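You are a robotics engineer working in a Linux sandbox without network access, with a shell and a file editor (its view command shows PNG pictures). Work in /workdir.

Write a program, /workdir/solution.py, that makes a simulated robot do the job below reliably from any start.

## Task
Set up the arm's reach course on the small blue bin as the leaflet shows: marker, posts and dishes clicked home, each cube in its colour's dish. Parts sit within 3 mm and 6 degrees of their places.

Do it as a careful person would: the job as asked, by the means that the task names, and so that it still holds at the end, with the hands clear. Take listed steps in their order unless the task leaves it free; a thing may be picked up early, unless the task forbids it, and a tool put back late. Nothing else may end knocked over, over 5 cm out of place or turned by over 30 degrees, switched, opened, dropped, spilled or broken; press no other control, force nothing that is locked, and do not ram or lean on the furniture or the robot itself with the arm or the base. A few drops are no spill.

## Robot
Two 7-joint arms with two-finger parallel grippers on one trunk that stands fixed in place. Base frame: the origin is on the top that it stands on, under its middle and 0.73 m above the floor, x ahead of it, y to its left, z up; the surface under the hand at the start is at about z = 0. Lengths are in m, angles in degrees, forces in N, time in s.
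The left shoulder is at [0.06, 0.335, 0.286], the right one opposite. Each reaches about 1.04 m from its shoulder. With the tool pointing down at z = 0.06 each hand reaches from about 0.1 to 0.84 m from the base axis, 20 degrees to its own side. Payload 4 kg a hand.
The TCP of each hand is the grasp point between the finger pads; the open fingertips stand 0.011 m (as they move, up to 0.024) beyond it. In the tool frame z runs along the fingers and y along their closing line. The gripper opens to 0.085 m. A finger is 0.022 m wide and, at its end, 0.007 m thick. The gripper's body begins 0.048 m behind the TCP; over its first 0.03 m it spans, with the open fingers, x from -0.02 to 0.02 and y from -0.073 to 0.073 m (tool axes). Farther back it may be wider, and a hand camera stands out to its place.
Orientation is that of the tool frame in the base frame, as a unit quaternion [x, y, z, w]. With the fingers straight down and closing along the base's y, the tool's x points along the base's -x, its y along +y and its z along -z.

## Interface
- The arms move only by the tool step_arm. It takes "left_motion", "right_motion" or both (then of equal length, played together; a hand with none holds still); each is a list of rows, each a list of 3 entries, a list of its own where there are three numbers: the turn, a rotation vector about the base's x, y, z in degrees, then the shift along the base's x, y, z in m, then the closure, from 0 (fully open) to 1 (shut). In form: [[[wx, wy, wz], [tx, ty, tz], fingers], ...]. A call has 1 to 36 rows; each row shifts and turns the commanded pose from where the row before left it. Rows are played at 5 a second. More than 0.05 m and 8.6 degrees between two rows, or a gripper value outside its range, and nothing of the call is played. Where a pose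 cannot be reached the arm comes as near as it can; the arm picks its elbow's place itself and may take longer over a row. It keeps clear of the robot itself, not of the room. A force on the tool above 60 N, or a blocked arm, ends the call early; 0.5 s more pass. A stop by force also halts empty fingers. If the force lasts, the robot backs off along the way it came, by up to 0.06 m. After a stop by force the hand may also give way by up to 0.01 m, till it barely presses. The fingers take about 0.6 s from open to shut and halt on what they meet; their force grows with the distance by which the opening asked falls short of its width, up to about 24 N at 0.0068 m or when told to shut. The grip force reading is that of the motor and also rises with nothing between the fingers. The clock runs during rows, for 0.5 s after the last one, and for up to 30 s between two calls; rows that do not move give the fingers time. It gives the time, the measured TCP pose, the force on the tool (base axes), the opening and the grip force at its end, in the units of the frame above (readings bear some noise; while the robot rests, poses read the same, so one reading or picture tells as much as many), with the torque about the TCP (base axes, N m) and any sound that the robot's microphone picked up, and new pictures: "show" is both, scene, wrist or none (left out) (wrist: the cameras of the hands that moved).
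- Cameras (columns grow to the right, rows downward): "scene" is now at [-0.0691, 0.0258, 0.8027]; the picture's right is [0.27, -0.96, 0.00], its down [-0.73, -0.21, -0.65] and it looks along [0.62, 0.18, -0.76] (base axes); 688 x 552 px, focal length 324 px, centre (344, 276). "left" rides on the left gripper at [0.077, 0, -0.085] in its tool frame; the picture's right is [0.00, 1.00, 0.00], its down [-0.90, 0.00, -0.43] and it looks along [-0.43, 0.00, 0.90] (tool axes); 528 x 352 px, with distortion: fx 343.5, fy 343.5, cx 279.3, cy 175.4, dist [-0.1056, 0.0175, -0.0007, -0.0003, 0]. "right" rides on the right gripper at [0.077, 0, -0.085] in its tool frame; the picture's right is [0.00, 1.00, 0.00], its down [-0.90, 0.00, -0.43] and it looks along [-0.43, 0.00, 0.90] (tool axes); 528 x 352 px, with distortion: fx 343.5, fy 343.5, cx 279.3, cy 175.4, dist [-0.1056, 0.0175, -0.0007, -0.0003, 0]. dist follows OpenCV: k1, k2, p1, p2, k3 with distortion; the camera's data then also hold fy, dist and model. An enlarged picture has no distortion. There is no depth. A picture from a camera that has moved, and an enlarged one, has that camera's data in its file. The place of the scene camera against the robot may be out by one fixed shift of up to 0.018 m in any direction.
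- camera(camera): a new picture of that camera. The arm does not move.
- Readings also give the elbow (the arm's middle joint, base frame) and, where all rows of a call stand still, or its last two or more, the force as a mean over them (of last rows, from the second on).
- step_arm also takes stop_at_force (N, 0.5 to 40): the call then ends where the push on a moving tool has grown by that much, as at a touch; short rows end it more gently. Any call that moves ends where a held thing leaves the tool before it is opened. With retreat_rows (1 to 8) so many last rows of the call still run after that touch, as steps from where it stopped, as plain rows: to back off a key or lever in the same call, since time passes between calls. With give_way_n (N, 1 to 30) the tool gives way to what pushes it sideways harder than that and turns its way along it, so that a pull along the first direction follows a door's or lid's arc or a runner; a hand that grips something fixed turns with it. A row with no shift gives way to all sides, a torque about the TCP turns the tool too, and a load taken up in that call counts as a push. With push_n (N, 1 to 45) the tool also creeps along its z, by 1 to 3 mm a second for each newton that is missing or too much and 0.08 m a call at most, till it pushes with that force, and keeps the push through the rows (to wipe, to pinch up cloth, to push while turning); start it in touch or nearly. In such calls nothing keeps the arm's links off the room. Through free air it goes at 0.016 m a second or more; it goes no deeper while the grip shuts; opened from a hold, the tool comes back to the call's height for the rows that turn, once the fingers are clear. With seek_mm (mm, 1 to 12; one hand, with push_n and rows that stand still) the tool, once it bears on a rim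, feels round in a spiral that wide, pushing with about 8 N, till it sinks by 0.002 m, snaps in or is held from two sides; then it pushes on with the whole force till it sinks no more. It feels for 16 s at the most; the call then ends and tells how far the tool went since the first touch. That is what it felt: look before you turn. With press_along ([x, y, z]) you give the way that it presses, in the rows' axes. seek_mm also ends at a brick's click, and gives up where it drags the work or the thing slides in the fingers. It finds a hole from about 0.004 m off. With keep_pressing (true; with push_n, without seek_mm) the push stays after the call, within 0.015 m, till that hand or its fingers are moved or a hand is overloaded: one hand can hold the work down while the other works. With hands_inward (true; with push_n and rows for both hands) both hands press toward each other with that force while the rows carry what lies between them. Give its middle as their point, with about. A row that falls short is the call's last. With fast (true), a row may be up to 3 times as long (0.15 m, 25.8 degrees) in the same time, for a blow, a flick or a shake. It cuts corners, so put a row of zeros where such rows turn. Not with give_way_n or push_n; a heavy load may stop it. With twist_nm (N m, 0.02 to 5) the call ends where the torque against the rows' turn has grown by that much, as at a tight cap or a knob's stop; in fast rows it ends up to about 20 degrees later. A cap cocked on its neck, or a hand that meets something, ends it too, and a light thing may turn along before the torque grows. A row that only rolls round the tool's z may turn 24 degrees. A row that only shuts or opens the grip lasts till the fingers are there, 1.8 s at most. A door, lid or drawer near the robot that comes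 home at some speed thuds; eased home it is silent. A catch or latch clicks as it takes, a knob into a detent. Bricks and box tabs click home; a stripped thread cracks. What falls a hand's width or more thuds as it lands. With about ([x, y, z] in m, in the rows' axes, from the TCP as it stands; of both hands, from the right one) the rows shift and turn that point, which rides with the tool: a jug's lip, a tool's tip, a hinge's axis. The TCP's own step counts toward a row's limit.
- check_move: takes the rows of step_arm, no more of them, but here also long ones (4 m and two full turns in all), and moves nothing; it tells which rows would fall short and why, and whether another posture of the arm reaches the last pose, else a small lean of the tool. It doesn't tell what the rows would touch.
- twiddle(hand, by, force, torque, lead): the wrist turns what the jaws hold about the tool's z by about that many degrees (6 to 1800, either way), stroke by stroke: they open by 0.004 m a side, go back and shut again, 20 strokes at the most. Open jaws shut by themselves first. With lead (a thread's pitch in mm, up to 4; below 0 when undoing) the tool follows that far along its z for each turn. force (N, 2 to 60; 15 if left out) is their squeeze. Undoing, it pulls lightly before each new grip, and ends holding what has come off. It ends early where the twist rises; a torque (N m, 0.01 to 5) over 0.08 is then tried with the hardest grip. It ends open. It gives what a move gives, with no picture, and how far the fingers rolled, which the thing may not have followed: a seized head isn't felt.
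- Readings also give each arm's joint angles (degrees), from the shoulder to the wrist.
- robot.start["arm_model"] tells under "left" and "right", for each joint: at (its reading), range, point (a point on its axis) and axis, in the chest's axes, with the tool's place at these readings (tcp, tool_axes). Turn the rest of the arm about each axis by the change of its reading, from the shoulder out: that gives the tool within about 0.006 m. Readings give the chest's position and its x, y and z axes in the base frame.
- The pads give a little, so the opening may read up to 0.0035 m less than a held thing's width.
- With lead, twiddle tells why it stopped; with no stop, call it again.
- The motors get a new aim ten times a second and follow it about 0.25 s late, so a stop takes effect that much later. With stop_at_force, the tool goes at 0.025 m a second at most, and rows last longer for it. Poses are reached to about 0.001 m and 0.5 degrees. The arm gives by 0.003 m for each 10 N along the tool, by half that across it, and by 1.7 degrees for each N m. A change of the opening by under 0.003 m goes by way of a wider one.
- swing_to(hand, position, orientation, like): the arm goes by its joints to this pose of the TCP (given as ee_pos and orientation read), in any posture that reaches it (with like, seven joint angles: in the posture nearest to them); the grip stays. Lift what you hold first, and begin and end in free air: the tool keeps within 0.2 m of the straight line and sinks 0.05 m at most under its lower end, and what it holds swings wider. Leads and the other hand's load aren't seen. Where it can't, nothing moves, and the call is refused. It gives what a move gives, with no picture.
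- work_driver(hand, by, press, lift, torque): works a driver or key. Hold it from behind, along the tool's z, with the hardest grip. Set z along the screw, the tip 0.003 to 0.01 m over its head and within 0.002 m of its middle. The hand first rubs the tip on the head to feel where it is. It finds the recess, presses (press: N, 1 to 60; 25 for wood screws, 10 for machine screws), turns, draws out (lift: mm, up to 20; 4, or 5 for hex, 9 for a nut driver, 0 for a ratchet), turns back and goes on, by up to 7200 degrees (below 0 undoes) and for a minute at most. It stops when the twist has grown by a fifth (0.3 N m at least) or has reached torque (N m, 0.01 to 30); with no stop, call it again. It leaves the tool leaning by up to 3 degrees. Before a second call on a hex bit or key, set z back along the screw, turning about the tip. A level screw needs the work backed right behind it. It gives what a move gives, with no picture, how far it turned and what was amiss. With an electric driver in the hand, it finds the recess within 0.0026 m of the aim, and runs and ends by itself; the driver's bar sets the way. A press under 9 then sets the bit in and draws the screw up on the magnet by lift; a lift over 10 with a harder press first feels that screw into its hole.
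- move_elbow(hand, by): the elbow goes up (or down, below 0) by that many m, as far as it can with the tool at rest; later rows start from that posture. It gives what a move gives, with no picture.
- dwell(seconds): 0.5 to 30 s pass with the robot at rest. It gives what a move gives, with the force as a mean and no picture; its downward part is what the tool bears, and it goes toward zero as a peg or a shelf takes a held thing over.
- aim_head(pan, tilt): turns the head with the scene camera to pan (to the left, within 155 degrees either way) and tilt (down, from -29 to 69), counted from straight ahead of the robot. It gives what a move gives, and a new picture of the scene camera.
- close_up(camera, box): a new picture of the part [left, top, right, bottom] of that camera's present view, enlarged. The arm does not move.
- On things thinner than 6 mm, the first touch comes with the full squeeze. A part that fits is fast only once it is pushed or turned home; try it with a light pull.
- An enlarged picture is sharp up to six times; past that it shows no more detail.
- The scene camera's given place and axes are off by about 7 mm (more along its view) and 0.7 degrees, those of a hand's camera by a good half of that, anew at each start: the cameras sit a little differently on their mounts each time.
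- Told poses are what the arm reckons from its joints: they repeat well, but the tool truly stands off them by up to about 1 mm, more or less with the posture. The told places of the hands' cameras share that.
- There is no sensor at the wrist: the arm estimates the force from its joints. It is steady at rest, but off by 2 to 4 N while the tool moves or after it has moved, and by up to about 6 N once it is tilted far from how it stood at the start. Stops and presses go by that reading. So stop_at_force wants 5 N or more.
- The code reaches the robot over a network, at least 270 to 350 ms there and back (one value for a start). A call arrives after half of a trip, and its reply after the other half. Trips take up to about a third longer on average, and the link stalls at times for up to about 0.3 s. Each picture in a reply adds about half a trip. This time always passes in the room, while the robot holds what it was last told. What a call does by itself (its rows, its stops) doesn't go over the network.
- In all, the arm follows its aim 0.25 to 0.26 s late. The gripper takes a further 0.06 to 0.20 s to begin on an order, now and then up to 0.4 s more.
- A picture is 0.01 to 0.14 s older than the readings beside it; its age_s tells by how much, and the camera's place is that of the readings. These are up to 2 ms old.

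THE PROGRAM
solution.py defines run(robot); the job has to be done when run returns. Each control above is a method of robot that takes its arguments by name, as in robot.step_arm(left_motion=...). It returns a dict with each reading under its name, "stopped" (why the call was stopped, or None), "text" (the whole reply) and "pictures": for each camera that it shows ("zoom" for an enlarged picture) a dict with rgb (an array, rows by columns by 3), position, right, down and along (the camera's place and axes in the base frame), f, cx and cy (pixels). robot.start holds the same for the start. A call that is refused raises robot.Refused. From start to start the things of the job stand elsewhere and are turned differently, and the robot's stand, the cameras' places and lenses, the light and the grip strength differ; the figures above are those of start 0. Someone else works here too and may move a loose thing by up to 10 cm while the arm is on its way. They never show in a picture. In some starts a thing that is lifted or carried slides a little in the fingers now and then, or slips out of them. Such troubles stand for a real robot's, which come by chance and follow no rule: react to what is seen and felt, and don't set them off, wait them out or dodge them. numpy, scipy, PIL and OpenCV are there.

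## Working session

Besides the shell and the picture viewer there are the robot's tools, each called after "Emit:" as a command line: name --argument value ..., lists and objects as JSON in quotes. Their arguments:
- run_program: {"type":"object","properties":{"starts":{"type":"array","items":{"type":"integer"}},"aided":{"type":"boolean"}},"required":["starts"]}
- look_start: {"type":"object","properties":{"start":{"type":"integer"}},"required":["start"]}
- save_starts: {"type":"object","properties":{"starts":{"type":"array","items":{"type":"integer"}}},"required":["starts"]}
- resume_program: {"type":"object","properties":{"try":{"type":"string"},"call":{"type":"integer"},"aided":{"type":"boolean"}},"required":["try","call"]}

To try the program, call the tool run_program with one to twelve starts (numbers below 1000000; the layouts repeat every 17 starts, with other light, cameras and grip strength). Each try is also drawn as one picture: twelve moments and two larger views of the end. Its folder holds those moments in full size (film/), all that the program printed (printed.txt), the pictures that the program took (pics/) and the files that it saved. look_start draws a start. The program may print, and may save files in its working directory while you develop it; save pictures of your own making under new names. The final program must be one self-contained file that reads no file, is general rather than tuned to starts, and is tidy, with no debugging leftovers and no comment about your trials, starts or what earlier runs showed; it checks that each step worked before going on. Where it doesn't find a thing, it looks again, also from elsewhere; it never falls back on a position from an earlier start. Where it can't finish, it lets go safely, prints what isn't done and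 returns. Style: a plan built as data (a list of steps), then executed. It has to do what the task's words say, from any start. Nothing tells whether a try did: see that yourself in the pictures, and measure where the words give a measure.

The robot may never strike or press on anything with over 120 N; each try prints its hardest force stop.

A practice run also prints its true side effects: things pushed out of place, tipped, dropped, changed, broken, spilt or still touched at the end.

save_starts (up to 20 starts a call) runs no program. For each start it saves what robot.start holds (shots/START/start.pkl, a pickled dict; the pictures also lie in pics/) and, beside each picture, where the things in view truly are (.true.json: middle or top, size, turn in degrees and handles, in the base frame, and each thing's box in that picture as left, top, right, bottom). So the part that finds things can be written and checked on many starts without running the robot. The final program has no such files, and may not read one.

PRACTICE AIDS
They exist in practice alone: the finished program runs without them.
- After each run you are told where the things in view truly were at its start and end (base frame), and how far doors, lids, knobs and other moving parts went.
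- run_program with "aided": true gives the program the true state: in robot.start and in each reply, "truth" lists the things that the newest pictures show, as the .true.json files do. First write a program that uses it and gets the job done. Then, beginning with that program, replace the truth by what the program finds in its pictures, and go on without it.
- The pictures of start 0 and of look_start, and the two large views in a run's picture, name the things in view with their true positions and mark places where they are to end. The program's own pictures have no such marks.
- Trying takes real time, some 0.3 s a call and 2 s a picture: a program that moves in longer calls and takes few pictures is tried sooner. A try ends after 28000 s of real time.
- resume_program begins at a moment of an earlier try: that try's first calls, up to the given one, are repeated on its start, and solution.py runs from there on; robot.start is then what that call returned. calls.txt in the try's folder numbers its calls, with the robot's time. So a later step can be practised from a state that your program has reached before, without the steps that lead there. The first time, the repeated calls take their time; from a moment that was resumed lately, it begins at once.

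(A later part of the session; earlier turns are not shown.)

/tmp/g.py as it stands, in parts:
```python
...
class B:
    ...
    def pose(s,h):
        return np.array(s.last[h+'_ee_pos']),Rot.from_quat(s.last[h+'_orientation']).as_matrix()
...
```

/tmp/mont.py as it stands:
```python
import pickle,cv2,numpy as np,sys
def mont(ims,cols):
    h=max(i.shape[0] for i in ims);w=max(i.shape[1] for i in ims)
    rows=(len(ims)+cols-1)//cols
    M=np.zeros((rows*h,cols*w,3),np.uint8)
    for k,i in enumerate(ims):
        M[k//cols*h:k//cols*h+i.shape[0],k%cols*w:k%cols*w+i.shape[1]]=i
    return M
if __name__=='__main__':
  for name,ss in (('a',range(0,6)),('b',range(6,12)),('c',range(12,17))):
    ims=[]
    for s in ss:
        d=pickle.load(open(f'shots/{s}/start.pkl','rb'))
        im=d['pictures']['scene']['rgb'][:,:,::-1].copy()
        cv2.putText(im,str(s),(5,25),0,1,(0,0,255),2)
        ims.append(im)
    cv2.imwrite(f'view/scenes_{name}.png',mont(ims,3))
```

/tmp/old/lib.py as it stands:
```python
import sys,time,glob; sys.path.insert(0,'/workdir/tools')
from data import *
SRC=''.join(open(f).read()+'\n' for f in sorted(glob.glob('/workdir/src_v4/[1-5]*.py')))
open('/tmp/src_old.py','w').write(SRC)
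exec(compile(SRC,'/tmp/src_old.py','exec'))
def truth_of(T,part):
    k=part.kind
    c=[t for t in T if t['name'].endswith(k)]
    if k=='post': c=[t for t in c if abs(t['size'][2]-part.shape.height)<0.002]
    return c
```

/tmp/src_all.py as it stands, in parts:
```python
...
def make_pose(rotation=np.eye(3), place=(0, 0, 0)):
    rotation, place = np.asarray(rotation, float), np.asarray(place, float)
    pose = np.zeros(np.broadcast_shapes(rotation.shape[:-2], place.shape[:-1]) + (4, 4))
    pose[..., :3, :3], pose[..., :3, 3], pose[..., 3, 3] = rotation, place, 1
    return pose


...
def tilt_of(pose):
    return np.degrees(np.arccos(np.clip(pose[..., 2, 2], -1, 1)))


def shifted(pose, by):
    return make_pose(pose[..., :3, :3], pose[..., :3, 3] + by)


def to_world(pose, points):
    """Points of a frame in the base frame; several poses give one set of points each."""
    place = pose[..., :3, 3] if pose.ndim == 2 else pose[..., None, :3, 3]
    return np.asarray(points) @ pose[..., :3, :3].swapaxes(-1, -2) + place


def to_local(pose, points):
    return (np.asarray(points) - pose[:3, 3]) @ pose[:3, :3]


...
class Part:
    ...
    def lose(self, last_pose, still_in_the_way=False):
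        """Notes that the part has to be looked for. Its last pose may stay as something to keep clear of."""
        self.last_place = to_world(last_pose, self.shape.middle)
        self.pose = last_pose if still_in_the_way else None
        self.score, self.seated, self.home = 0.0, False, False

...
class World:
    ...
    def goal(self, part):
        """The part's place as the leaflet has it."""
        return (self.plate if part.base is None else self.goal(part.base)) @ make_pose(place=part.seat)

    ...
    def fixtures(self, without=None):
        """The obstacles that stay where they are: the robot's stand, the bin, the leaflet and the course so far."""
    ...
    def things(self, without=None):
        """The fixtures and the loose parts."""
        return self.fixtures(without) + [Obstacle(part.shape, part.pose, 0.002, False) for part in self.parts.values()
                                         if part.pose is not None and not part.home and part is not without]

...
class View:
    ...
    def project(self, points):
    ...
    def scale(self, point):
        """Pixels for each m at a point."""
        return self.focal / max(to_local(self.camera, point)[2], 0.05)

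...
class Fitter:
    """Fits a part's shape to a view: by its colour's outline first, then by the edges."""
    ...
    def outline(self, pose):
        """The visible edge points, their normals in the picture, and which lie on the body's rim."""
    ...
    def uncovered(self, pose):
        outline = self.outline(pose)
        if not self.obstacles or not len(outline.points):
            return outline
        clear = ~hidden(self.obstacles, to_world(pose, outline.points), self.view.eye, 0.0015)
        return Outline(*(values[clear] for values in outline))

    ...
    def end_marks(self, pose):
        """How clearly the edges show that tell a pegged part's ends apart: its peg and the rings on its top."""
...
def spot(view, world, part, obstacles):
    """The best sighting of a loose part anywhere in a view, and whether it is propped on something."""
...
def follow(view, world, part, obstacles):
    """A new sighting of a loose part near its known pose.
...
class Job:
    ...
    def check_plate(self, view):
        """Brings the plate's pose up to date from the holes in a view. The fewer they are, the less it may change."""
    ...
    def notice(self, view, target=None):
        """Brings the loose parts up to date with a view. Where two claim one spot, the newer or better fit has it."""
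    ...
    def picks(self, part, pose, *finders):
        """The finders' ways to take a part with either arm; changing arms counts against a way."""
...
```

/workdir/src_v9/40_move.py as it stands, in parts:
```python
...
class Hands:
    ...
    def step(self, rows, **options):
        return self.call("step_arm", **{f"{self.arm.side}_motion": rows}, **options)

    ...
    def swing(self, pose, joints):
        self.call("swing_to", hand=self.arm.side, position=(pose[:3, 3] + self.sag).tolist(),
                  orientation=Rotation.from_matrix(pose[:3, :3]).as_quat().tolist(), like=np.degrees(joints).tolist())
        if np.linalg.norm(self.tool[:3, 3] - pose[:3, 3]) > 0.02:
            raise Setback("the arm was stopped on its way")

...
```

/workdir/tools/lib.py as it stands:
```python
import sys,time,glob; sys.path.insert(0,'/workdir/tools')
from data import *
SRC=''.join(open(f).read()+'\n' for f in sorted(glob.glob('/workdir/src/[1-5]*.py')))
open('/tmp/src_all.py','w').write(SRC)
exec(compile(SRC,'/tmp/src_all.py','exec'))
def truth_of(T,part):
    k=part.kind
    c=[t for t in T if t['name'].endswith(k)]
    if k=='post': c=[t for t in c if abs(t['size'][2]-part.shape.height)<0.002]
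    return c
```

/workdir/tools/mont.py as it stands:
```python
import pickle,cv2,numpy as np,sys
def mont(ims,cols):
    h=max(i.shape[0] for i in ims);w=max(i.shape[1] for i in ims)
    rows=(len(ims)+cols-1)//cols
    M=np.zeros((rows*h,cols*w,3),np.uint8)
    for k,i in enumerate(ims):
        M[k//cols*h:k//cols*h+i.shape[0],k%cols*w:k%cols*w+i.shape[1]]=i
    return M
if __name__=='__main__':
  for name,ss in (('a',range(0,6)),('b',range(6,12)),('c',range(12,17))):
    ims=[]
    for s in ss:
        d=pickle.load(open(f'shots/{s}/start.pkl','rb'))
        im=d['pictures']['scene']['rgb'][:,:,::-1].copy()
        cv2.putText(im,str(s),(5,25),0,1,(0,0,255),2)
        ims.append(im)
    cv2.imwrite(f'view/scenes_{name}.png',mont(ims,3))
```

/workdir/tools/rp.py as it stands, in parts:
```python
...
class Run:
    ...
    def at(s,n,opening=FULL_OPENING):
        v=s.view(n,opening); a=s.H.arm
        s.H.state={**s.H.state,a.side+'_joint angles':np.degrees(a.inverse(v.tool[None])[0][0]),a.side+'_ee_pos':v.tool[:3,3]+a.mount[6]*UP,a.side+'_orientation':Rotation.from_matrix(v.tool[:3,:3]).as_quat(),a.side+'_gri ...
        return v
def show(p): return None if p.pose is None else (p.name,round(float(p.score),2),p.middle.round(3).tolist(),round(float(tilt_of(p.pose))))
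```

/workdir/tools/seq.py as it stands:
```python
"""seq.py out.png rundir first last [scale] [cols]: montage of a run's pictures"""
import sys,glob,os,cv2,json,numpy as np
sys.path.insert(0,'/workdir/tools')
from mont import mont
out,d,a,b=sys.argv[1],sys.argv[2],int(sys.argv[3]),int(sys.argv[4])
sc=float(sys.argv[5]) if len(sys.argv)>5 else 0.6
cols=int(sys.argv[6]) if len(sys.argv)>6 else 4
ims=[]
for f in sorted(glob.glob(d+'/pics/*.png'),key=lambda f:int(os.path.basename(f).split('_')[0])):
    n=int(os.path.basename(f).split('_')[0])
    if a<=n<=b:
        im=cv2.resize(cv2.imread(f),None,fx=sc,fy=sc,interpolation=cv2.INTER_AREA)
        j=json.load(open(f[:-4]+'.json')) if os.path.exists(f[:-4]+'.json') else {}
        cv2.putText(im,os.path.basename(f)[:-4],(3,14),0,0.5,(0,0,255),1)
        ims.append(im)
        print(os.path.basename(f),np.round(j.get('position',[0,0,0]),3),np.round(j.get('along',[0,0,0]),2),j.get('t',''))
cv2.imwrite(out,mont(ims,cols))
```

View /workdir/view/a.png

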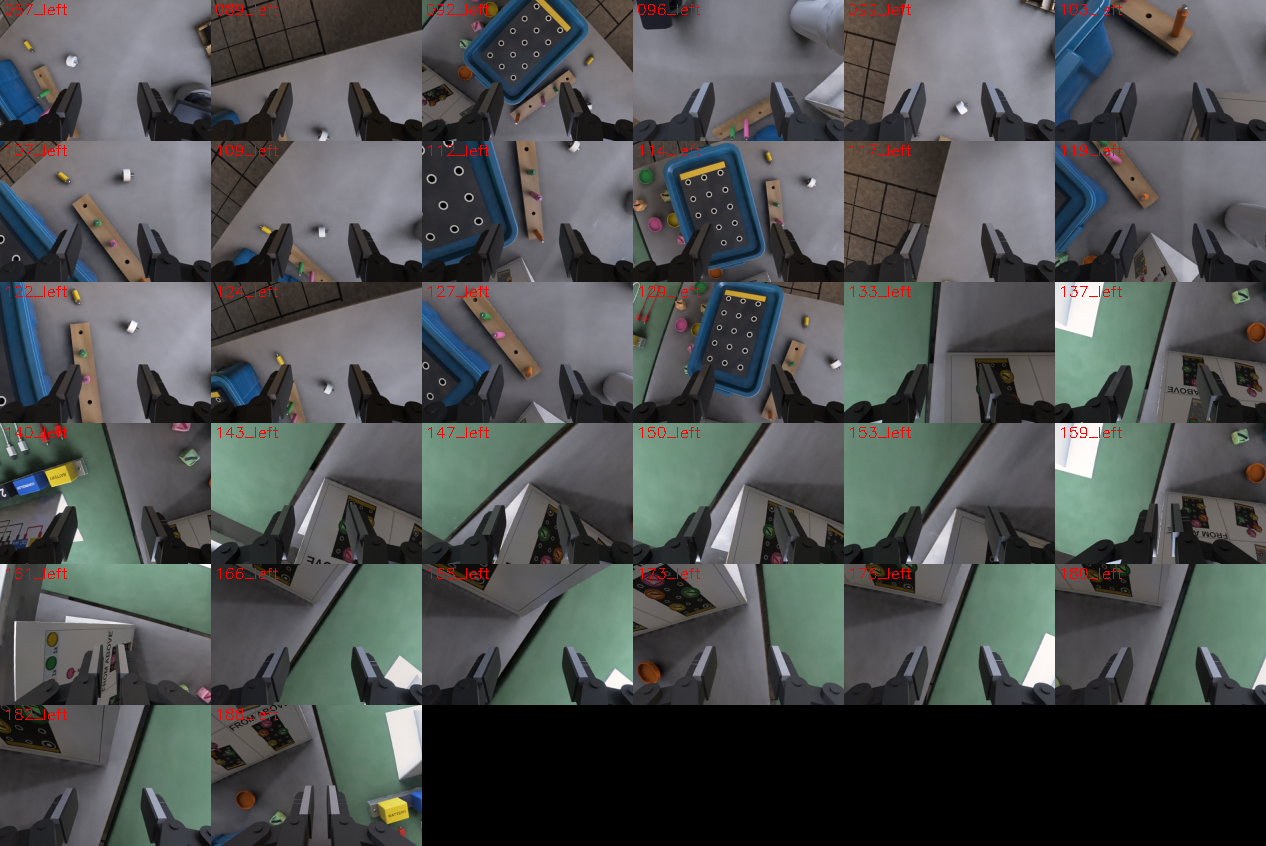

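```bash
cd /workdir; python3 tools/seq.py view/a.png runs/022_start216 88 175 0.6 4 | awk '{printf "%s ; ", $0}'; echo; sed -n '72,150p' runs/022_start216/calls.txt | tr '\n' ';' | sed 's/ s / /g; s/swing_to/sw/g; s/step_arm/st/g; s/camera/cam/g'
```

```text
088_left.png [0.591 0.058 0.241] [ 0.01  0.71 -0.7 ]  ; 094_left.png [0.592 0.034 0.317] [ 0.    0.71 -0.7 ]  ; 097_left.png [0.455 0.008 0.22 ] [ 0.15  0.57 -0.81]  ; 100_left.png [0.457 0.022 0.147] [ 0.15  0.56 -0.81]  ; 103_left.png [0.458 0.021 0.123] [ 0.15  0.56 -0.82]  ; 107_left.png [0.598 0.16  0.337] [ 0.15  0.56 -0.82]  ; 110_left.png [0.599 0.172 0.26 ] [ 0.15  0.56 -0.82]  ; 116_left.png [0.594 0.161 0.336] [ 0.16  0.56 -0.82]  ; 120_left.png [0.331 0.112 0.216] [ 0.19  0.69 -0.7 ]  ; 122_left.png [0.338 0.138 0.144] [ 0.18  0.69 -0.7 ]  ; 125_left.png [0.337 0.137 0.12 ] [ 0.18  0.69 -0.7 ]  ; 130_left.png [0.38  0.189 0.394] [ 0.06  0.11 -0.99]  ; 133_left.png [0.443 0.167 0.411] [ 0.06  0.11 -0.99]  ; 135_left.png [0.442 0.167 0.411] [ 0.06  0.11 -0.99]  ; 139_left.png [0.405 0.088 0.263] [ 0.21  0.37 -0.9 ]  ; 141_left.png [0.404 0.087 0.188] [ 0.22  0.38 -0.9 ]  ; 144_left.png [0.402 0.087 0.163] [ 0.22  0.38 -0.9 ]  ; 149_left.png [0.487 0.228 0.378] [ 0.22  0.38 -0.9 ]  ; 151_left.png [0.487 0.227 0.3  ] [ 0.22  0.38 -0.9 ]  ; 157_left.png [0.487 0.227 0.382] [ 0.22  0.38 -0.9 ]  ; 161_left.png [0.376 0.063 0.153] [ 0.44  0.74 -0.51]  ; 164_left.png [0.391 0.104 0.092] [ 0.44  0.74 -0.51]  ; 170_left.png [0.325 0.168 0.392] [ 0.25  0.1  -0.96]  ; 173_left.png [0.325 0.168 0.392] [ 0.25  0.1  -0.96]  ; 
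72 207.5 cam;73 210.1 st;74 212.9 sw;75 213.2 cam;76 217.8 st;77 218.1 cam;78 220.4 st;79 221.7 st;80 222.0 cam;81 224.4 st;82 226.1 sw;83 228.0 sw;84 228.3 cam;85 232.6 st;86 232.9 cam;87 234.5 st;88 237.9 st;89 240.6 st;90 241.8 st;91 244.2 st;92 244.5 cam;93 247.1 st;94 250.6 sw;95 250.9 cam;96 255.1 st;97 255.4 cam;98 257.7 st;99 259.1 st;100 259.4 cam;101 261.9 st;102 264.7 sw;103 267.9 sw;104 268.3 cam;105 276.3 sw;106 276.6 cam;107 284.5 sw;108 284.8 cam;109 294.0 st;110 296.6 sw;111 296.9 cam;112 304.7 st;113 305.0 cam;114 307.4 st;115 308.6 st;116 308.9 cam;117 311.6 st;118 313.3 sw;119 315.0 sw;120 315.4 cam;121 319.6 st;122 319.9 cam;123 321.5 st;124 324.8 st;125 327.0 st;126 329.2 st;127 329.5 cam;128 338.3 st;129 342.0 sw;130 343.3 sw;131 343.6 cam;132 347.8 st;133 348.1 cam;134 350.3 st;135 351.9 st;136 353.1 st;137 355.3 st;138 359.1 sw;139 359.5 cam;140 369.9 sw;141 370.3 cam;142 381.4 st;143 383.1 sw;144 387.2 sw;145 387.5 cam;146 392.4 st;147 392.8 cam;148 394.9 st;149 396.8 st;150 397.1 cam;
```

View /workdir/view/a.png

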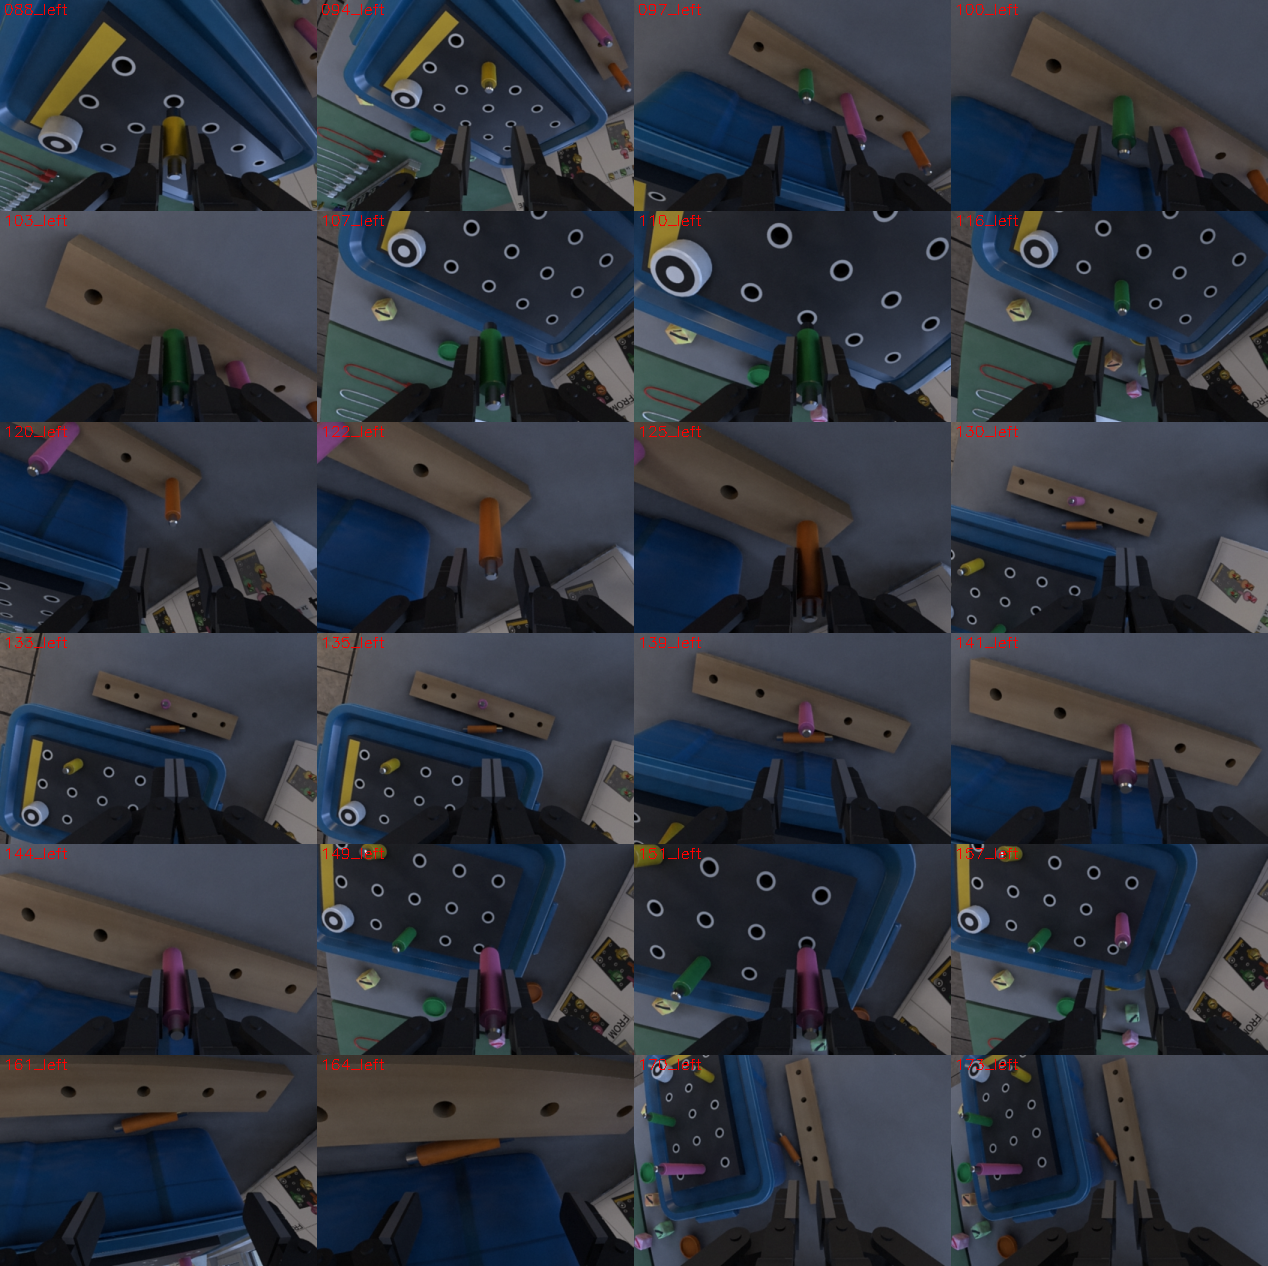

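```bash
cd /workdir; python3 tools/seq.py view/a.png runs/022_start216 330 500 0.5 5 | awk '{printf "%s ; ", $0}'; echo; sed -n '285,368p' runs/022_start216/calls.txt | tr '\n' ';' | sed 's/ s / /g; s/swing_to/sw/g; s/step_arm/st/g; s/camera/cam/g'; cat runs/022_start216/printed.txt | tail -5
```

```text
330_right.png [0.591 0.117 0.475] [ 0.    0.2  -0.98]  ; 333_right.png [0.529 0.167 0.39 ] [ 0.1   0.25 -0.96]  ; 335_right.png [0.497 0.135 0.311] [ 0.43  0.51 -0.74]  ; 340_right.png [0.464 0.102 0.376] [ 0.52  0.37 -0.77]  ; 345_right.png [0.309 0.093 0.106] [ 0.73  0.61 -0.3 ]  ; 347_right.png [0.351 0.127 0.055] [ 0.72  0.62 -0.3 ]  ; 352_right.png [0.307 0.092 0.107] [ 0.7   0.65 -0.3 ]  ; 354_right.png [0.349 0.129 0.054] [ 0.7   0.64 -0.3 ]  ; 362_right.png [0.358 0.08  0.392] [ 0.13  0.3  -0.94]  ; 364_right.png [0.334 0.194 0.374] [-0.1   0.37 -0.92]  ; 366_right.png [0.472 0.228 0.507] [ 0.19 -0.   -0.98]  ; 370_right.png [0.506 0.092 0.326] [-0.18  0.69 -0.7 ]  ; 372_right.png [0.358 0.08  0.392] [ 0.13  0.3  -0.94]  ; 374_right.png [0.472 0.227 0.506] [ 0.19  0.   -0.98]  ; 377_right.png [0.485 0.218 0.378] [-0.09  0.   -1.  ]  ; 379_right.png [0.513 0.217 0.308] [-0.1  0.  -1. ]  ; 383_right.png [0.357 0.08  0.392] [ 0.13  0.31 -0.94]  ; 385_right.png [0.472 0.228 0.506] [ 0.19 -0.   -0.98]  ; 388_right.png [0.506 0.092 0.326] [-0.18  0.69 -0.7 ]  ; 390_right.png [0.358 0.08  0.392] [ 0.13  0.3  -0.94]  ; 392_right.png [0.472 0.227 0.507] [ 0.19 -0.   -0.98]  ; 395_right.png [0.452 0.219 0.378] [ 0.08  0.   -1.  ]  ; 397_right.png [0.485 0.219 0.313] [ 0.08  0.   -1.  ]  ; 402_right.png [0.491 0.214 0.382] [-0.09  0.   -1.  ]  ; 404_right.png [0.517 0.212 0.311] [-0.1  0.  -1. ]  ; 408_right.png [0.57  0.203 0.35 ] [-0.38  0.05 -0.92]  ; 411_right.png [0.574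 0.212 0.276] [-0.38  0.05 -0.92]  ; 
285 688.0 sw;286 692.6 sw;287 692.9 cam;288 698.5 sw;289 703.3 sw;290 703.6 cam;291 708.9 sw;292 709.2 cam;293 715.8 sw;294 721.9 sw;295 728.0 sw;296 728.4 cam;297 729.6 st;298 734.2 sw;299 738.5 sw;300 741.0 sw;301 741.3 cam;302 749.0 st;303 749.3 cam;304 752.4 st;305 759.1 st;306 760.3 sw;307 760.6 cam;308 768.8 st;309 769.1 cam;310 771.4 st;311 774.0 st;312 775.2 st;313 777.4 st;314 779.1 sw;315 783.9 sw;316 788.6 sw;317 788.9 cam;318 794.7 sw;319 795.0 cam;320 798.9 sw;321 799.2 cam;322 803.7 st;323 807.3 sw;324 807.6 cam;325 813.9 sw;326 814.2 cam;327 822.3 sw;328 822.6 cam;329 828.3 st;330 830.1 sw;331 830.4 cam;332 838.0 st;333 838.3 cam;334 842.6 st;335 847.0 sw;336 847.4 cam;337 855.5 sw;338 855.8 cam;339 859.1 st;340 862.8 sw;341 863.1 cam;342 869.4 sw;343 869.7 cam;344 877.8 sw;345 878.1 cam;346 883.9 st;347 885.9 sw;348 886.2 cam;349 891.3 st;350 891.6 cam;351 896.9 st;352 899.2 st;353 900.9 sw;354 901.2 cam;355 908.8 st;356 909.1 cam;357 913.6 st;358 936.0 st;359 938.3 sw;360 938.6 cam;361 943.6 st;362 943.9 cam;363 946.5 st;364 947.9 st;365 949.6 st;366 952.1 st;367 955.5 sw;368 958.8 sw;put in the orange post: the orange post cannot be reached
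put in the orange post: the fingers missed the orange post
put in the orange post: the orange post was not where it had been seen
put in the orange post: the fingers missed the orange post
Not done: orange post, orange dish, orange cube
```

View /workdir/view/a.png

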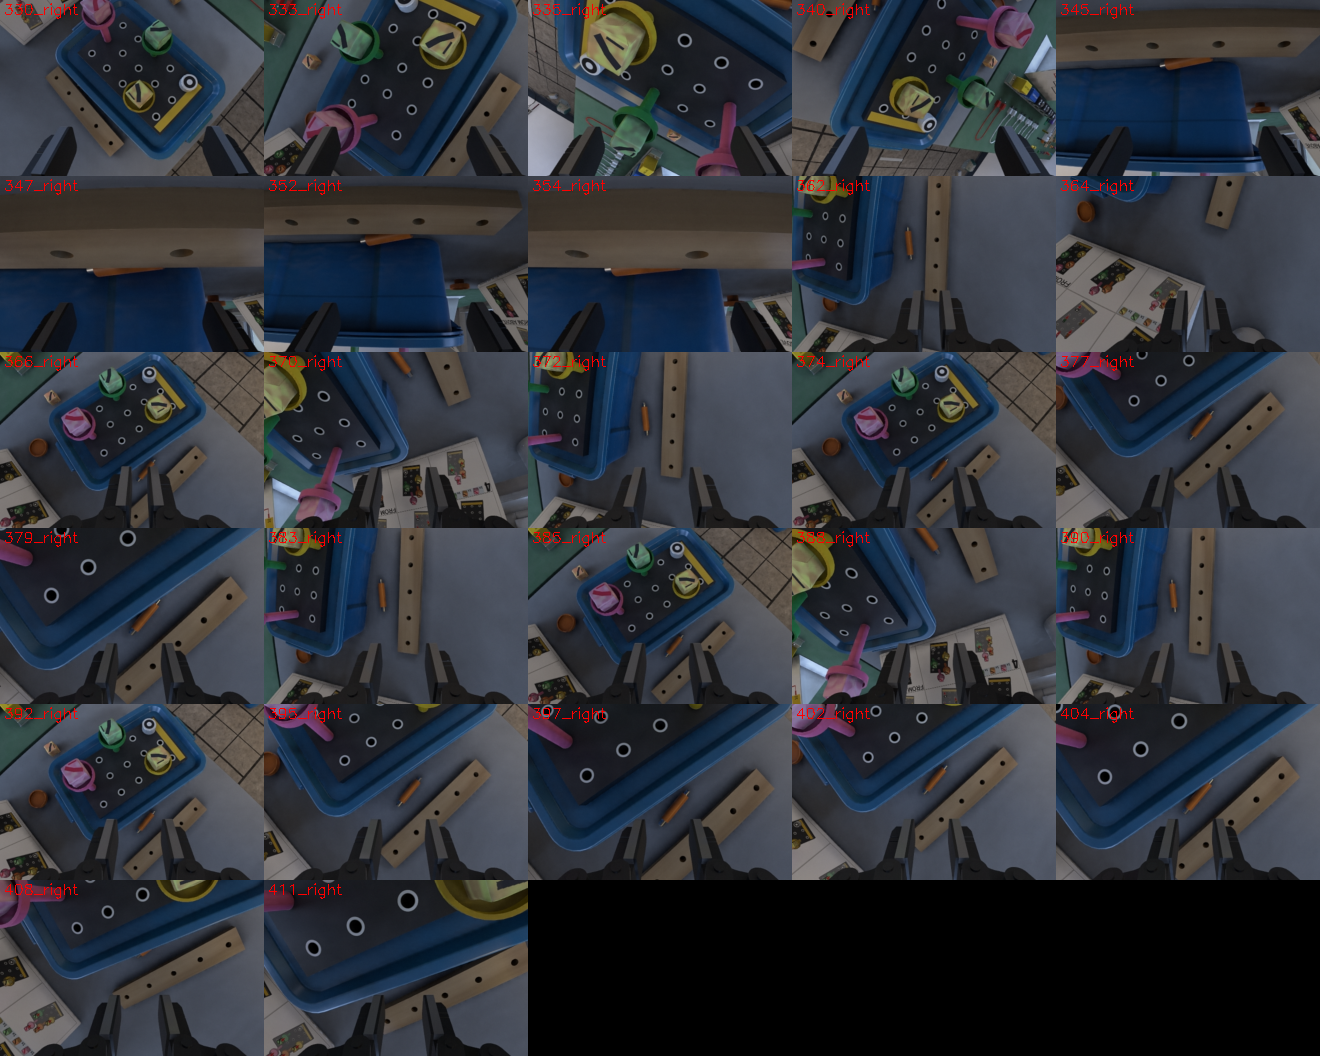

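```bash
cd /workdir; cat > /tmp/t2.py <<'EOF'
import sys; sys.path.insert(0,'/workdir/tools')
from rp import *
R=Run('022_start216',(0.592,0.228)); W=R.W; J=R.J
print(R.last_cal,R.mount.round(4),W.plate[:3,3],list(R.P)[:16], W.leaflet is not None)
for n in [n for n in R.P if R.last_cal<n<45]: J.notice(R.at(n))
print([show(p) for p in (W.holder,*W.parts.values())])
corners = [(x * 0.08, y * 0.14, 0) for x in (-1, 1) for y in (-1, 1)]
W.table_spots += [*to_world(W.plate, corners), *(arm.shoulder for arm in R.H.arms)]
def home(name):
    p=W.parts[name]; p.pose=W.goal(p); p.home=p.seated=True; p.score=0.9
for k in ('start marker','yellow post','green post'): home(k)
o=W.parts['orange post']; o.lose(make_pose(place=(0.42,0.25,0.15)))
for n in (130,133,135,170,173):
    v=R.at(n,0.0); J.check_plate(v)
    seen,pr=spot(v,W,o,W.fixtures())
    print(n,None if seen.pose is None else (to_local(W.plate,to_world(seen.pose,o.shape.middle)).round(4),round(tilt_of(seen.pose)),(seen.pose[:3,2]@W.plate[:3,:3]).round(2)),np.round(seen[1:],2),pr)
    if n in(130,170):
        if n==170: home('pink post')
        o.pose,o.score,o.propped=seen.pose,0.8,pr
        print(' holder',to_local(W.plate,W.holder.middle).round(3))
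        for f in (square_picks,rough_picks,end_picks,shoves):
            t=time.time(); ps=J.picks(o,o.pose,f); print('  ',f.__name__,len(ps),[(p.arm.side[0],round(p.cost,1),round(180-tilt_of(p.pick)),None if p.place is None else ((p.place-p.pick)[:3,3]@W.plate[:3,:3]).round(3).tolist()) for p in ps[:6]],round(time.time()-t,1))
pickle.dump((W.plate,W.leaflet,W.holder.pose,W.table_spots),open('/tmp/w216.pkl','wb'))
EOF
OMP_NUM_THREADS=1 python3 /tmp/t2.py; cat tools/x_alley.py; cat tools/t_alley.py
```

```text
29 [-0.0023  0.0006 -0.0024 -0.0078 -0.0047 -0.0001  0.0009] [0.59126502 0.23088344 0.133     ] [9, 11, 16, 23, 29, 32, 35, 38, 41, 44, 46, 49, 53, 56, 59, 63] True
[('post holder', 0.74, [0.443, 0.153, 0.009], 0), ('start marker', 0.9, [0.364, -0.049, 0.021], 0), ('yellow post', 0.92, [0.579, 0.035, 0.026], 0), ('green post', 0.92, [0.481, 0.11, 0.039], 0), ('orange post', 0.9, [0.365, 0.242, 0.046], 0), ('pink post', 0.93, [0.442, 0.154, 0.053], 0), ('yellow dish', 0.9, [0.625, 0.436, 0.02], 0), ('green dish', 0.86, [0.756, 0.45, 0.02], 0), ('orange dish', 0.96, [0.549, 0.524, 0.02], 0), ('pink dish', 0.96, [0.718, 0.325, 0.02], 0), ('yellow cube', 0.93, [0.842, 0.316, 0.016], 0), ('green cube', 0.98, [0.638, 0.543, 0.016], 0), ('orange cube', 0.93, [0.706, 0.499, 0.016], 0), ('pink cube', 0.56, [0.685, 0.619, 0.016], 0)]
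130 (array([-0.1146,  0.0626, -0.1255]), 90, array([ 0.29, -0.96,  0.  ])) [0.78 1.   1.  ] False
 holder [-0.159  0.051 -0.124]
   square_picks 0 [] 0.1
   rough_picks 0 [] 4.2
   end_picks 0 [] 0.4
   shoves 0 [] 0.3
133 (array([-0.114 ,  0.0625, -0.1255]), 90, array([ 0.28, -0.96,  0.  ])) [0.75 1.   1.  ] False
135 (array([-0.1139,  0.0624, -0.1255]), 90, array([ 0.29, -0.96,  0.  ])) [0.76 1.   1.  ] False
170 (array([-0.11  ,  0.0781, -0.1255]), 90, array([ 0.37, -0.93,  0.  ])) [0.78 1.   1.  ] False
 holder [-0.16   0.051 -0.124]
   square_picks 0 [] 0.1
   rough_picks 0 [] 3.9
   end_picks 0 [] 0.4
   shoves 0 [] 0.0
173 (array([-0.1101,  0.0781, -0.1255]), 90, array([ 0.37, -0.93,  0.  ])) [0.77 1.   1.  ] False

_rng = np.random.default_rng()
def _toss(job, part):
    hands, world = job.hands, job.world
    H = world.holder.pose
    side = np.sign(to_local(H, world.plate[:3, 3])[0])
    for _ in range(30):
        spot = to_world(H, (side * _rng.uniform(0.02, 0.035), _rng.uniform(-0.11, 0.11), HOLDER_TOP + 0.012))
        hands.withdraw() if _ == 0 else None
        moves = place_options(hands.present_move(), world, part, spun(part, make_pose(place=spot)))
        if moves: break
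    else:
        job.recover(); return
    hands.travel(approach(moves[0].place)[-1]); hands.glide(approach(moves[0].place)[2], moves[0].place)
    pose = hands.tool @ hands.grip; hands.held = None
    hands.set_opening(0.05); hands.withdraw(); part.lose(pose); part.failed_picks.clear()
    _log("!! TOSSED", part.name, to_local(world.plate, spot).round(3))
def run(robot):
    job = Job(robot); P = job.world.parts
    for step in build_plan(P)[:3]: execute(job, step)
    for name, rounds in (("pink post", 4), ("orange post", 2), ("green post", 1)):
        part = P[name]
        for k in range(rounds + 1):
            t0 = job.hands.state["t"]
            ok = execute(job, Step("take " + name, Job.take, (part,), 6, False))
            _log("!! RESULT", name, k, ok, round(job.hands.state["t"] - t0))
            print(name, k, ok, round(job.hands.state["t"] - t0))
            if not ok: break
            if k < rounds: execute(job, Step("toss", _toss, (part,), 1, False))
            else: execute(job, Step("seat", Job.seat, (part,), 1, False)); part.home = part.seated
    job.park()
"""t_alley.py layouts names [e] : which finder gets a post out from beside the bin"""
import sys; sys.path.insert(0,'/workdir/tools')
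from t_why import *
rng=np.random.default_rng(0)
def rolled(W,p,ang,y,dirn):
    hx=to_local(W.plate,W.holder.pose[:3,3])[0]; x=(hx+0.024-0.09)/2; last=None
    R=W.plate[:3,:3]@turn('z',np.radians(90+ang))@turn('y',np.pi/2)
    for k in range(80):
        c=to_world(W.plate,[x+dirn*k*0.001,y,0]); c[2]=0; pose=resting_pose(p.shape,R,c)
        if gap(W.things(without=p),to_world(pose,p.shape.edges(UP)[0])).min()<0: break
        last=pose
    return last
for s in eval(sys.argv[1]):
  for name in sys.argv[2].split(','):
    J,k=setup(s,name+' post'); W=J.world; H=J.hands; p=W.parts[name+' post']
    W.table_spots += [*to_world(W.plate, [(x * 0.08, y * 0.14, 0) for x in (-1, 1) for y in (-1, 1)]), *(arm.shoulder for arm in H.arms)]
    for q in W.parts.values():
        if q.kind=="post" and q is not p and len(sys.argv)>3: q.pose=W.goal(q); q.home=True
    out=[]; t0=time.time()
    for ang in (0,15,30,45,70):
      o=''
      for y,dirn in ((-0.1,1),(0.0,1),(0.1,1),(0.03,-1)):
        pose=rolled(W,p,ang*rng.choice([-1,1])+180*rng.integers(2),y,dirn)
        if pose is None: o+='-'; continue
        p.pose=pose; p.score=.9; r='X'
        if J.onward_move(p,pose): r='o'
        else:
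          for f in ((square_picks,),(rough_picks,end_picks)):
            m=J.clearing_move(p,*f)
            if m: r=f[0].__name__[0] if m.jaws.shut<0.02 else 'h' if m.jaws.shut<p.shape.height-.01 else 'e'; break
        o+=r
      out.append(o)
    print(s,name,round(to_local(W.plate,W.holder.pose[:3,3])[0],3),' '.join(out),'%.0fs'%(time.time()-t0),flush=True)
```

```bash
cd /workdir; for d in runs/0*; do n=$(grep -c "slipped" $d/printed.txt 2>/dev/null); e=$(tail -1 $d/printed.txt 2>/dev/null | cut -c1-60); echo "$(basename $d) $n | $e"; done | awk '$2>0 || /Not done/' | tail -50; ls runs | wc -l
```

```text
002_start1  | 
009_start0 0 | Not done: green post, orange post, pink post, yellow dish, g
009_start12 0 | Not done: pink cube
010_start0 0 | Not done: orange dish, yellow cube, green cube, orange cube,
010_start1 0 | Not done: pink dish, pink cube
010_start12 0 | Not done: pink dish, yellow cube, green cube, orange cube, p
010_start6 0 | Not done: orange dish, yellow cube, green cube, orange cube,
011_start35 1 | The course is set up.
011_start37 0 | Not done: start marker, yellow post, green post, orange post
013_start30 1 | Not done: pink dish, green cube, orange cube, pink cube
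013_start31 0 | Not done: yellow post, yellow dish, green dish, orange dish,
013_start42 1 | The course is set up.
015_start36 4 | Not done: yellow cube
015_start38 6 | The course is set up.
015_start39 3 | Not done: yellow post, green post, yellow dish, green dish, 
015_start43 4 | Not done: pink post, pink dish, pink cube
016_start27 1 | The course is set up.
016_start32 2 | The course is set up.
017_start50 5 | The course is set up.
017_start56 8 | Not done: pink dish, pink cube
017_start57 6 | Not done: pink post, pink dish, pink cube
017_start60 8 | Not done: green dish, green cube
019_start26 3 | green post 1 True 18
019_start67 1 | green post 1 True 38
020_start207 0 | Not done: pink cube
022_start213 2 | Not done: green dish, green cube
022_start216 2 | Not done: orange post, orange dish, orange cube
022_start235 0 | Not done: start marker
81
```

```bash
cd /workdir; cat > /tmp/t3.py <<'EOF'
import sys; sys.path.insert(0,'/workdir/tools')
from rp import *
R=Run('022_start235',(0.592,0.228)); W=R.W; J=R.J
for n in (31,34,37,40): J.notice(R.at(n))
m=W.parts['start marker']
m.lose(make_pose(place=(0.352,-0.004,0)))
v=R.at(66,0.048); true=spot(v,W,m,W.fixtures())[0].pose; print(true.round(3))
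v=R.at(61,0.048)
for d in ((0,0),(0.003,0),(0,0.003),(-0.004,0),(0,-0.006),(0,0.01)):
    m.pose=shifted(true,(*d,0)); m.score=0.3
    s=follow(v,W,m,W.things(without=m)); print(d,np.round(s[1:],2),((s.pose-true)[:3,3]*1000).round(1),s.pose[:3,2].round(2))
im=np.uint8(np.clip(v.rgb[...,::-1],0,255)); im=cv2.resize(im[80:180,220:330],None,fx=6,fy=6,interpolation=cv2.INTER_CUBIC)
f=Fitter(v,m,m.middle); im2=im.copy()
for p in v.project(to_world(true,f.outline(true).points)): cv2.circle(im2,tuple(np.int32((p-(220,80)+0.5)*6)),1,(0,0,255),-1)
cv2.imwrite('view/a.png',np.hstack([im,im2]))
print(v.hsv[100:155:2,274,2].round())
# false positives
m.lose(make_pose(place=(0.352,-0.004,0))); m.ruled_out=[np.array([0.358,-0.004,0.016])]
for n in [n for n in R.P if 62<n<190]:
    v=R.at(n,0.048); s,pr=spot(v,W,m,W.fixtures())
    if s.score>0.35: 
        f=Fitter(v,m,to_world(s.pose,m.shape.middle),W.fixtures())
        print(n,to_world(s.pose,m.shape.middle).round(3),round(tilt_of(s.pose)),np.round(s[1:],2),pr,'marks',round(f.end_marks(s.pose),2))
EOF
OMP_NUM_THREADS=1 python3 /tmp/t3.py
```

```text
[[ 0.    -0.092  0.996  0.337]
 [ 0.     0.996  0.092 -0.006]
 [-1.     0.     0.     0.016]
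 [ 0.     0.     0.     1.   ]]
(0, 0) [0.28 1.   1.  ] [0.2 0.8 0. ] [1.   0.07 0.  ]
(0.003, 0) [0.28 1.   1.  ] [0.4 0.8 0. ] [1.   0.07 0.  ]
(0, 0.003) [0.27 1.   1.  ] [0.2 0.8 0. ] [1.   0.07 0.  ]
(-0.004, 0) [0.29 1.   1.  ] [0.  0.8 0. ] [1.   0.07 0.  ]
(0, -0.006) [0.28 1.   1.  ] [0.2 0.9 0. ] [1.   0.06 0.  ]
(0, 0.01) [0.28 1.   1.  ] [0.2 0.9 0. ] [1.   0.06 0.  ]
[ 17.  44.  99. 102. 102. 103. 104. 104. 104.  98.  40.  22.  25.  26.
  33.  88. 100. 105. 146. 235. 245. 246. 246. 245. 246. 246. 205. 141.]
64 [0.297 0.384 0.024] 111 [0.46 0.64 1.  ] True marks 0.67
71 [0.464 0.561 0.019] 120 [0.44 0.85 1.  ] True marks 0.61
75 [0.203 0.454 0.015] 133 [0.56 1.   1.  ] True marks 0.52
78 [ 0.514 -0.136  0.022] 66 [0.58 0.92 1.  ] True marks 0.66
84 [0.298 0.384 0.022] 111 [0.46 0.64 1.  ] True marks 0.66
92 [0.423 0.509 0.018] 120 [0.57 1.   1.  ] True marks 0.7
96 [0.196 0.454 0.02 ] 133 [0.56 0.99 1.  ] True marks 0.59
99 [ 0.513 -0.137  0.022] 66 [0.57 0.94 1.  ] True marks 0.65
103 [0.351 0.417 0.025] 106 [0.54 0.77 1.  ] True marks 0.7
112 [0.423 0.293 0.146] 119 [0.48 1.   1.  ] True marks 0.51
119 [0.348 0.42  0.016] 90 [0.57 0.79 1.  ] False marks 0.61
124 [0.623 0.126 0.15 ] 82 [0.44 0.73 1.  ] True marks 0.65
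129 [0.589 0.671 0.018] 47 [0.69 1.   1.  ] False marks 0.67
133 [0.499 0.607 0.024] 116 [0.52 0.9  1.  ] True marks 0.6
137 [0.456 0.56  0.021] 96 [0.64 1.   1.  ] True marks 0.71
140 [0.997 0.643 0.018] 47 [0.63 1.   1.  ] False marks 0.49
143 [0.469 0.569 0.019] 124 [0.41 0.78 1.  ] True marks 0.61
150 [0.599 0.698 0.026] 102 [0.49 1.   1.  ] True marks 0.58
153 [0.626 0.67  0.022] 105 [0.4  0.88 1.  ] True marks 0.48
159 [0.494 0.61  0.023] 96 [0.6 1.  1. ] True marks 0.69
161 [0.589 0.698 0.026] 88 [0.47 1.   1.  ] True marks 0.58
166 [0.506 0.626 0.022] 94 [0.48 0.68 1.  ] True marks 0.71
168 [0.53  0.661 0.025] 88 [0.57 0.89 1.  ] True marks 0.65
173 [0.475 0.406 0.015] 148 [0.43 0.75 1.  ] True marks 0.7
176 [0.531 0.66  0.016] 90 [0.65 0.78 1.  ] False marks 0.65
180 [0.491 0.608 0.022] 93 [0.61 1.   1.  ] True marks 0.71
182 [0.599 0.684 0.023] 81 [0.38 0.84 1.  ] True marks 0.56
188 [0.649 0.523 0.016] 90 [0.53 0.91 1.  ] False marks 0.52
```

View /workdir/view/a.png

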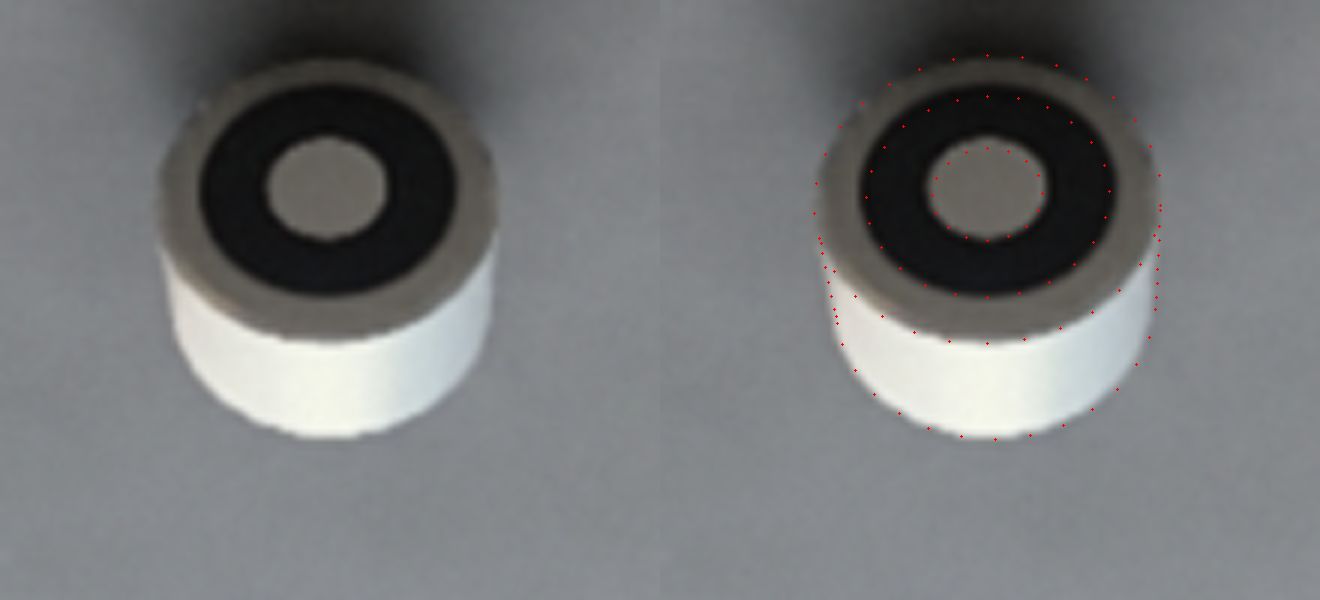

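```bash
cd /workdir; cat > /tmp/t4.py <<'EOF'
import sys; sys.path.insert(0,'/workdir/tools')
from rp import *
R=Run('022_start235',(0.592,0.228)); W=R.W; J=R.J
for n in (31,34,37,40): J.notice(R.at(n))
m=W.parts['start marker']
m.lose(make_pose(place=(0.352,-0.004,0))); m.ruled_out=[np.array([0.358,-0.004,0.016])]
ims=[]
for n in (75,78,92,103,112,119,129,137,140,159,168,176):
    v=R.at(n,0.048); s,pr=spot(v,W,m,W.fixtures())
    f=Fitter(v,m,to_world(s.pose,m.shape.middle),W.fixtures())
    c=v.project(to_world(s.pose,m.shape.middle)); h=0.035*v.scale(to_world(s.pose,m.shape.middle))
    z=150/h; M=np.array([[z,0,150-z*c[0]],[0,z,150-z*c[1]]])
    im=cv2.warpAffine(np.uint8(np.clip(v.rgb[...,::-1],0,255)),M,(300,300),flags=cv2.INTER_CUBIC)
    for p in v.project(to_world(s.pose,f.uncovered(s.pose).points)): cv2.circle(im,tuple(np.int32(M@[*p,1])),1,(0,0,255),-1)
    cv2.putText(im,f'{n} {s.score:.2f}',(3,14),0,0.5,(0,255,255),1); ims.append(im)
cv2.imwrite('view/a.png',mont(ims,4))
EOF
OMP_NUM_THREADS=1 python3 /tmp/t4.py
```

```text
(no output)
```

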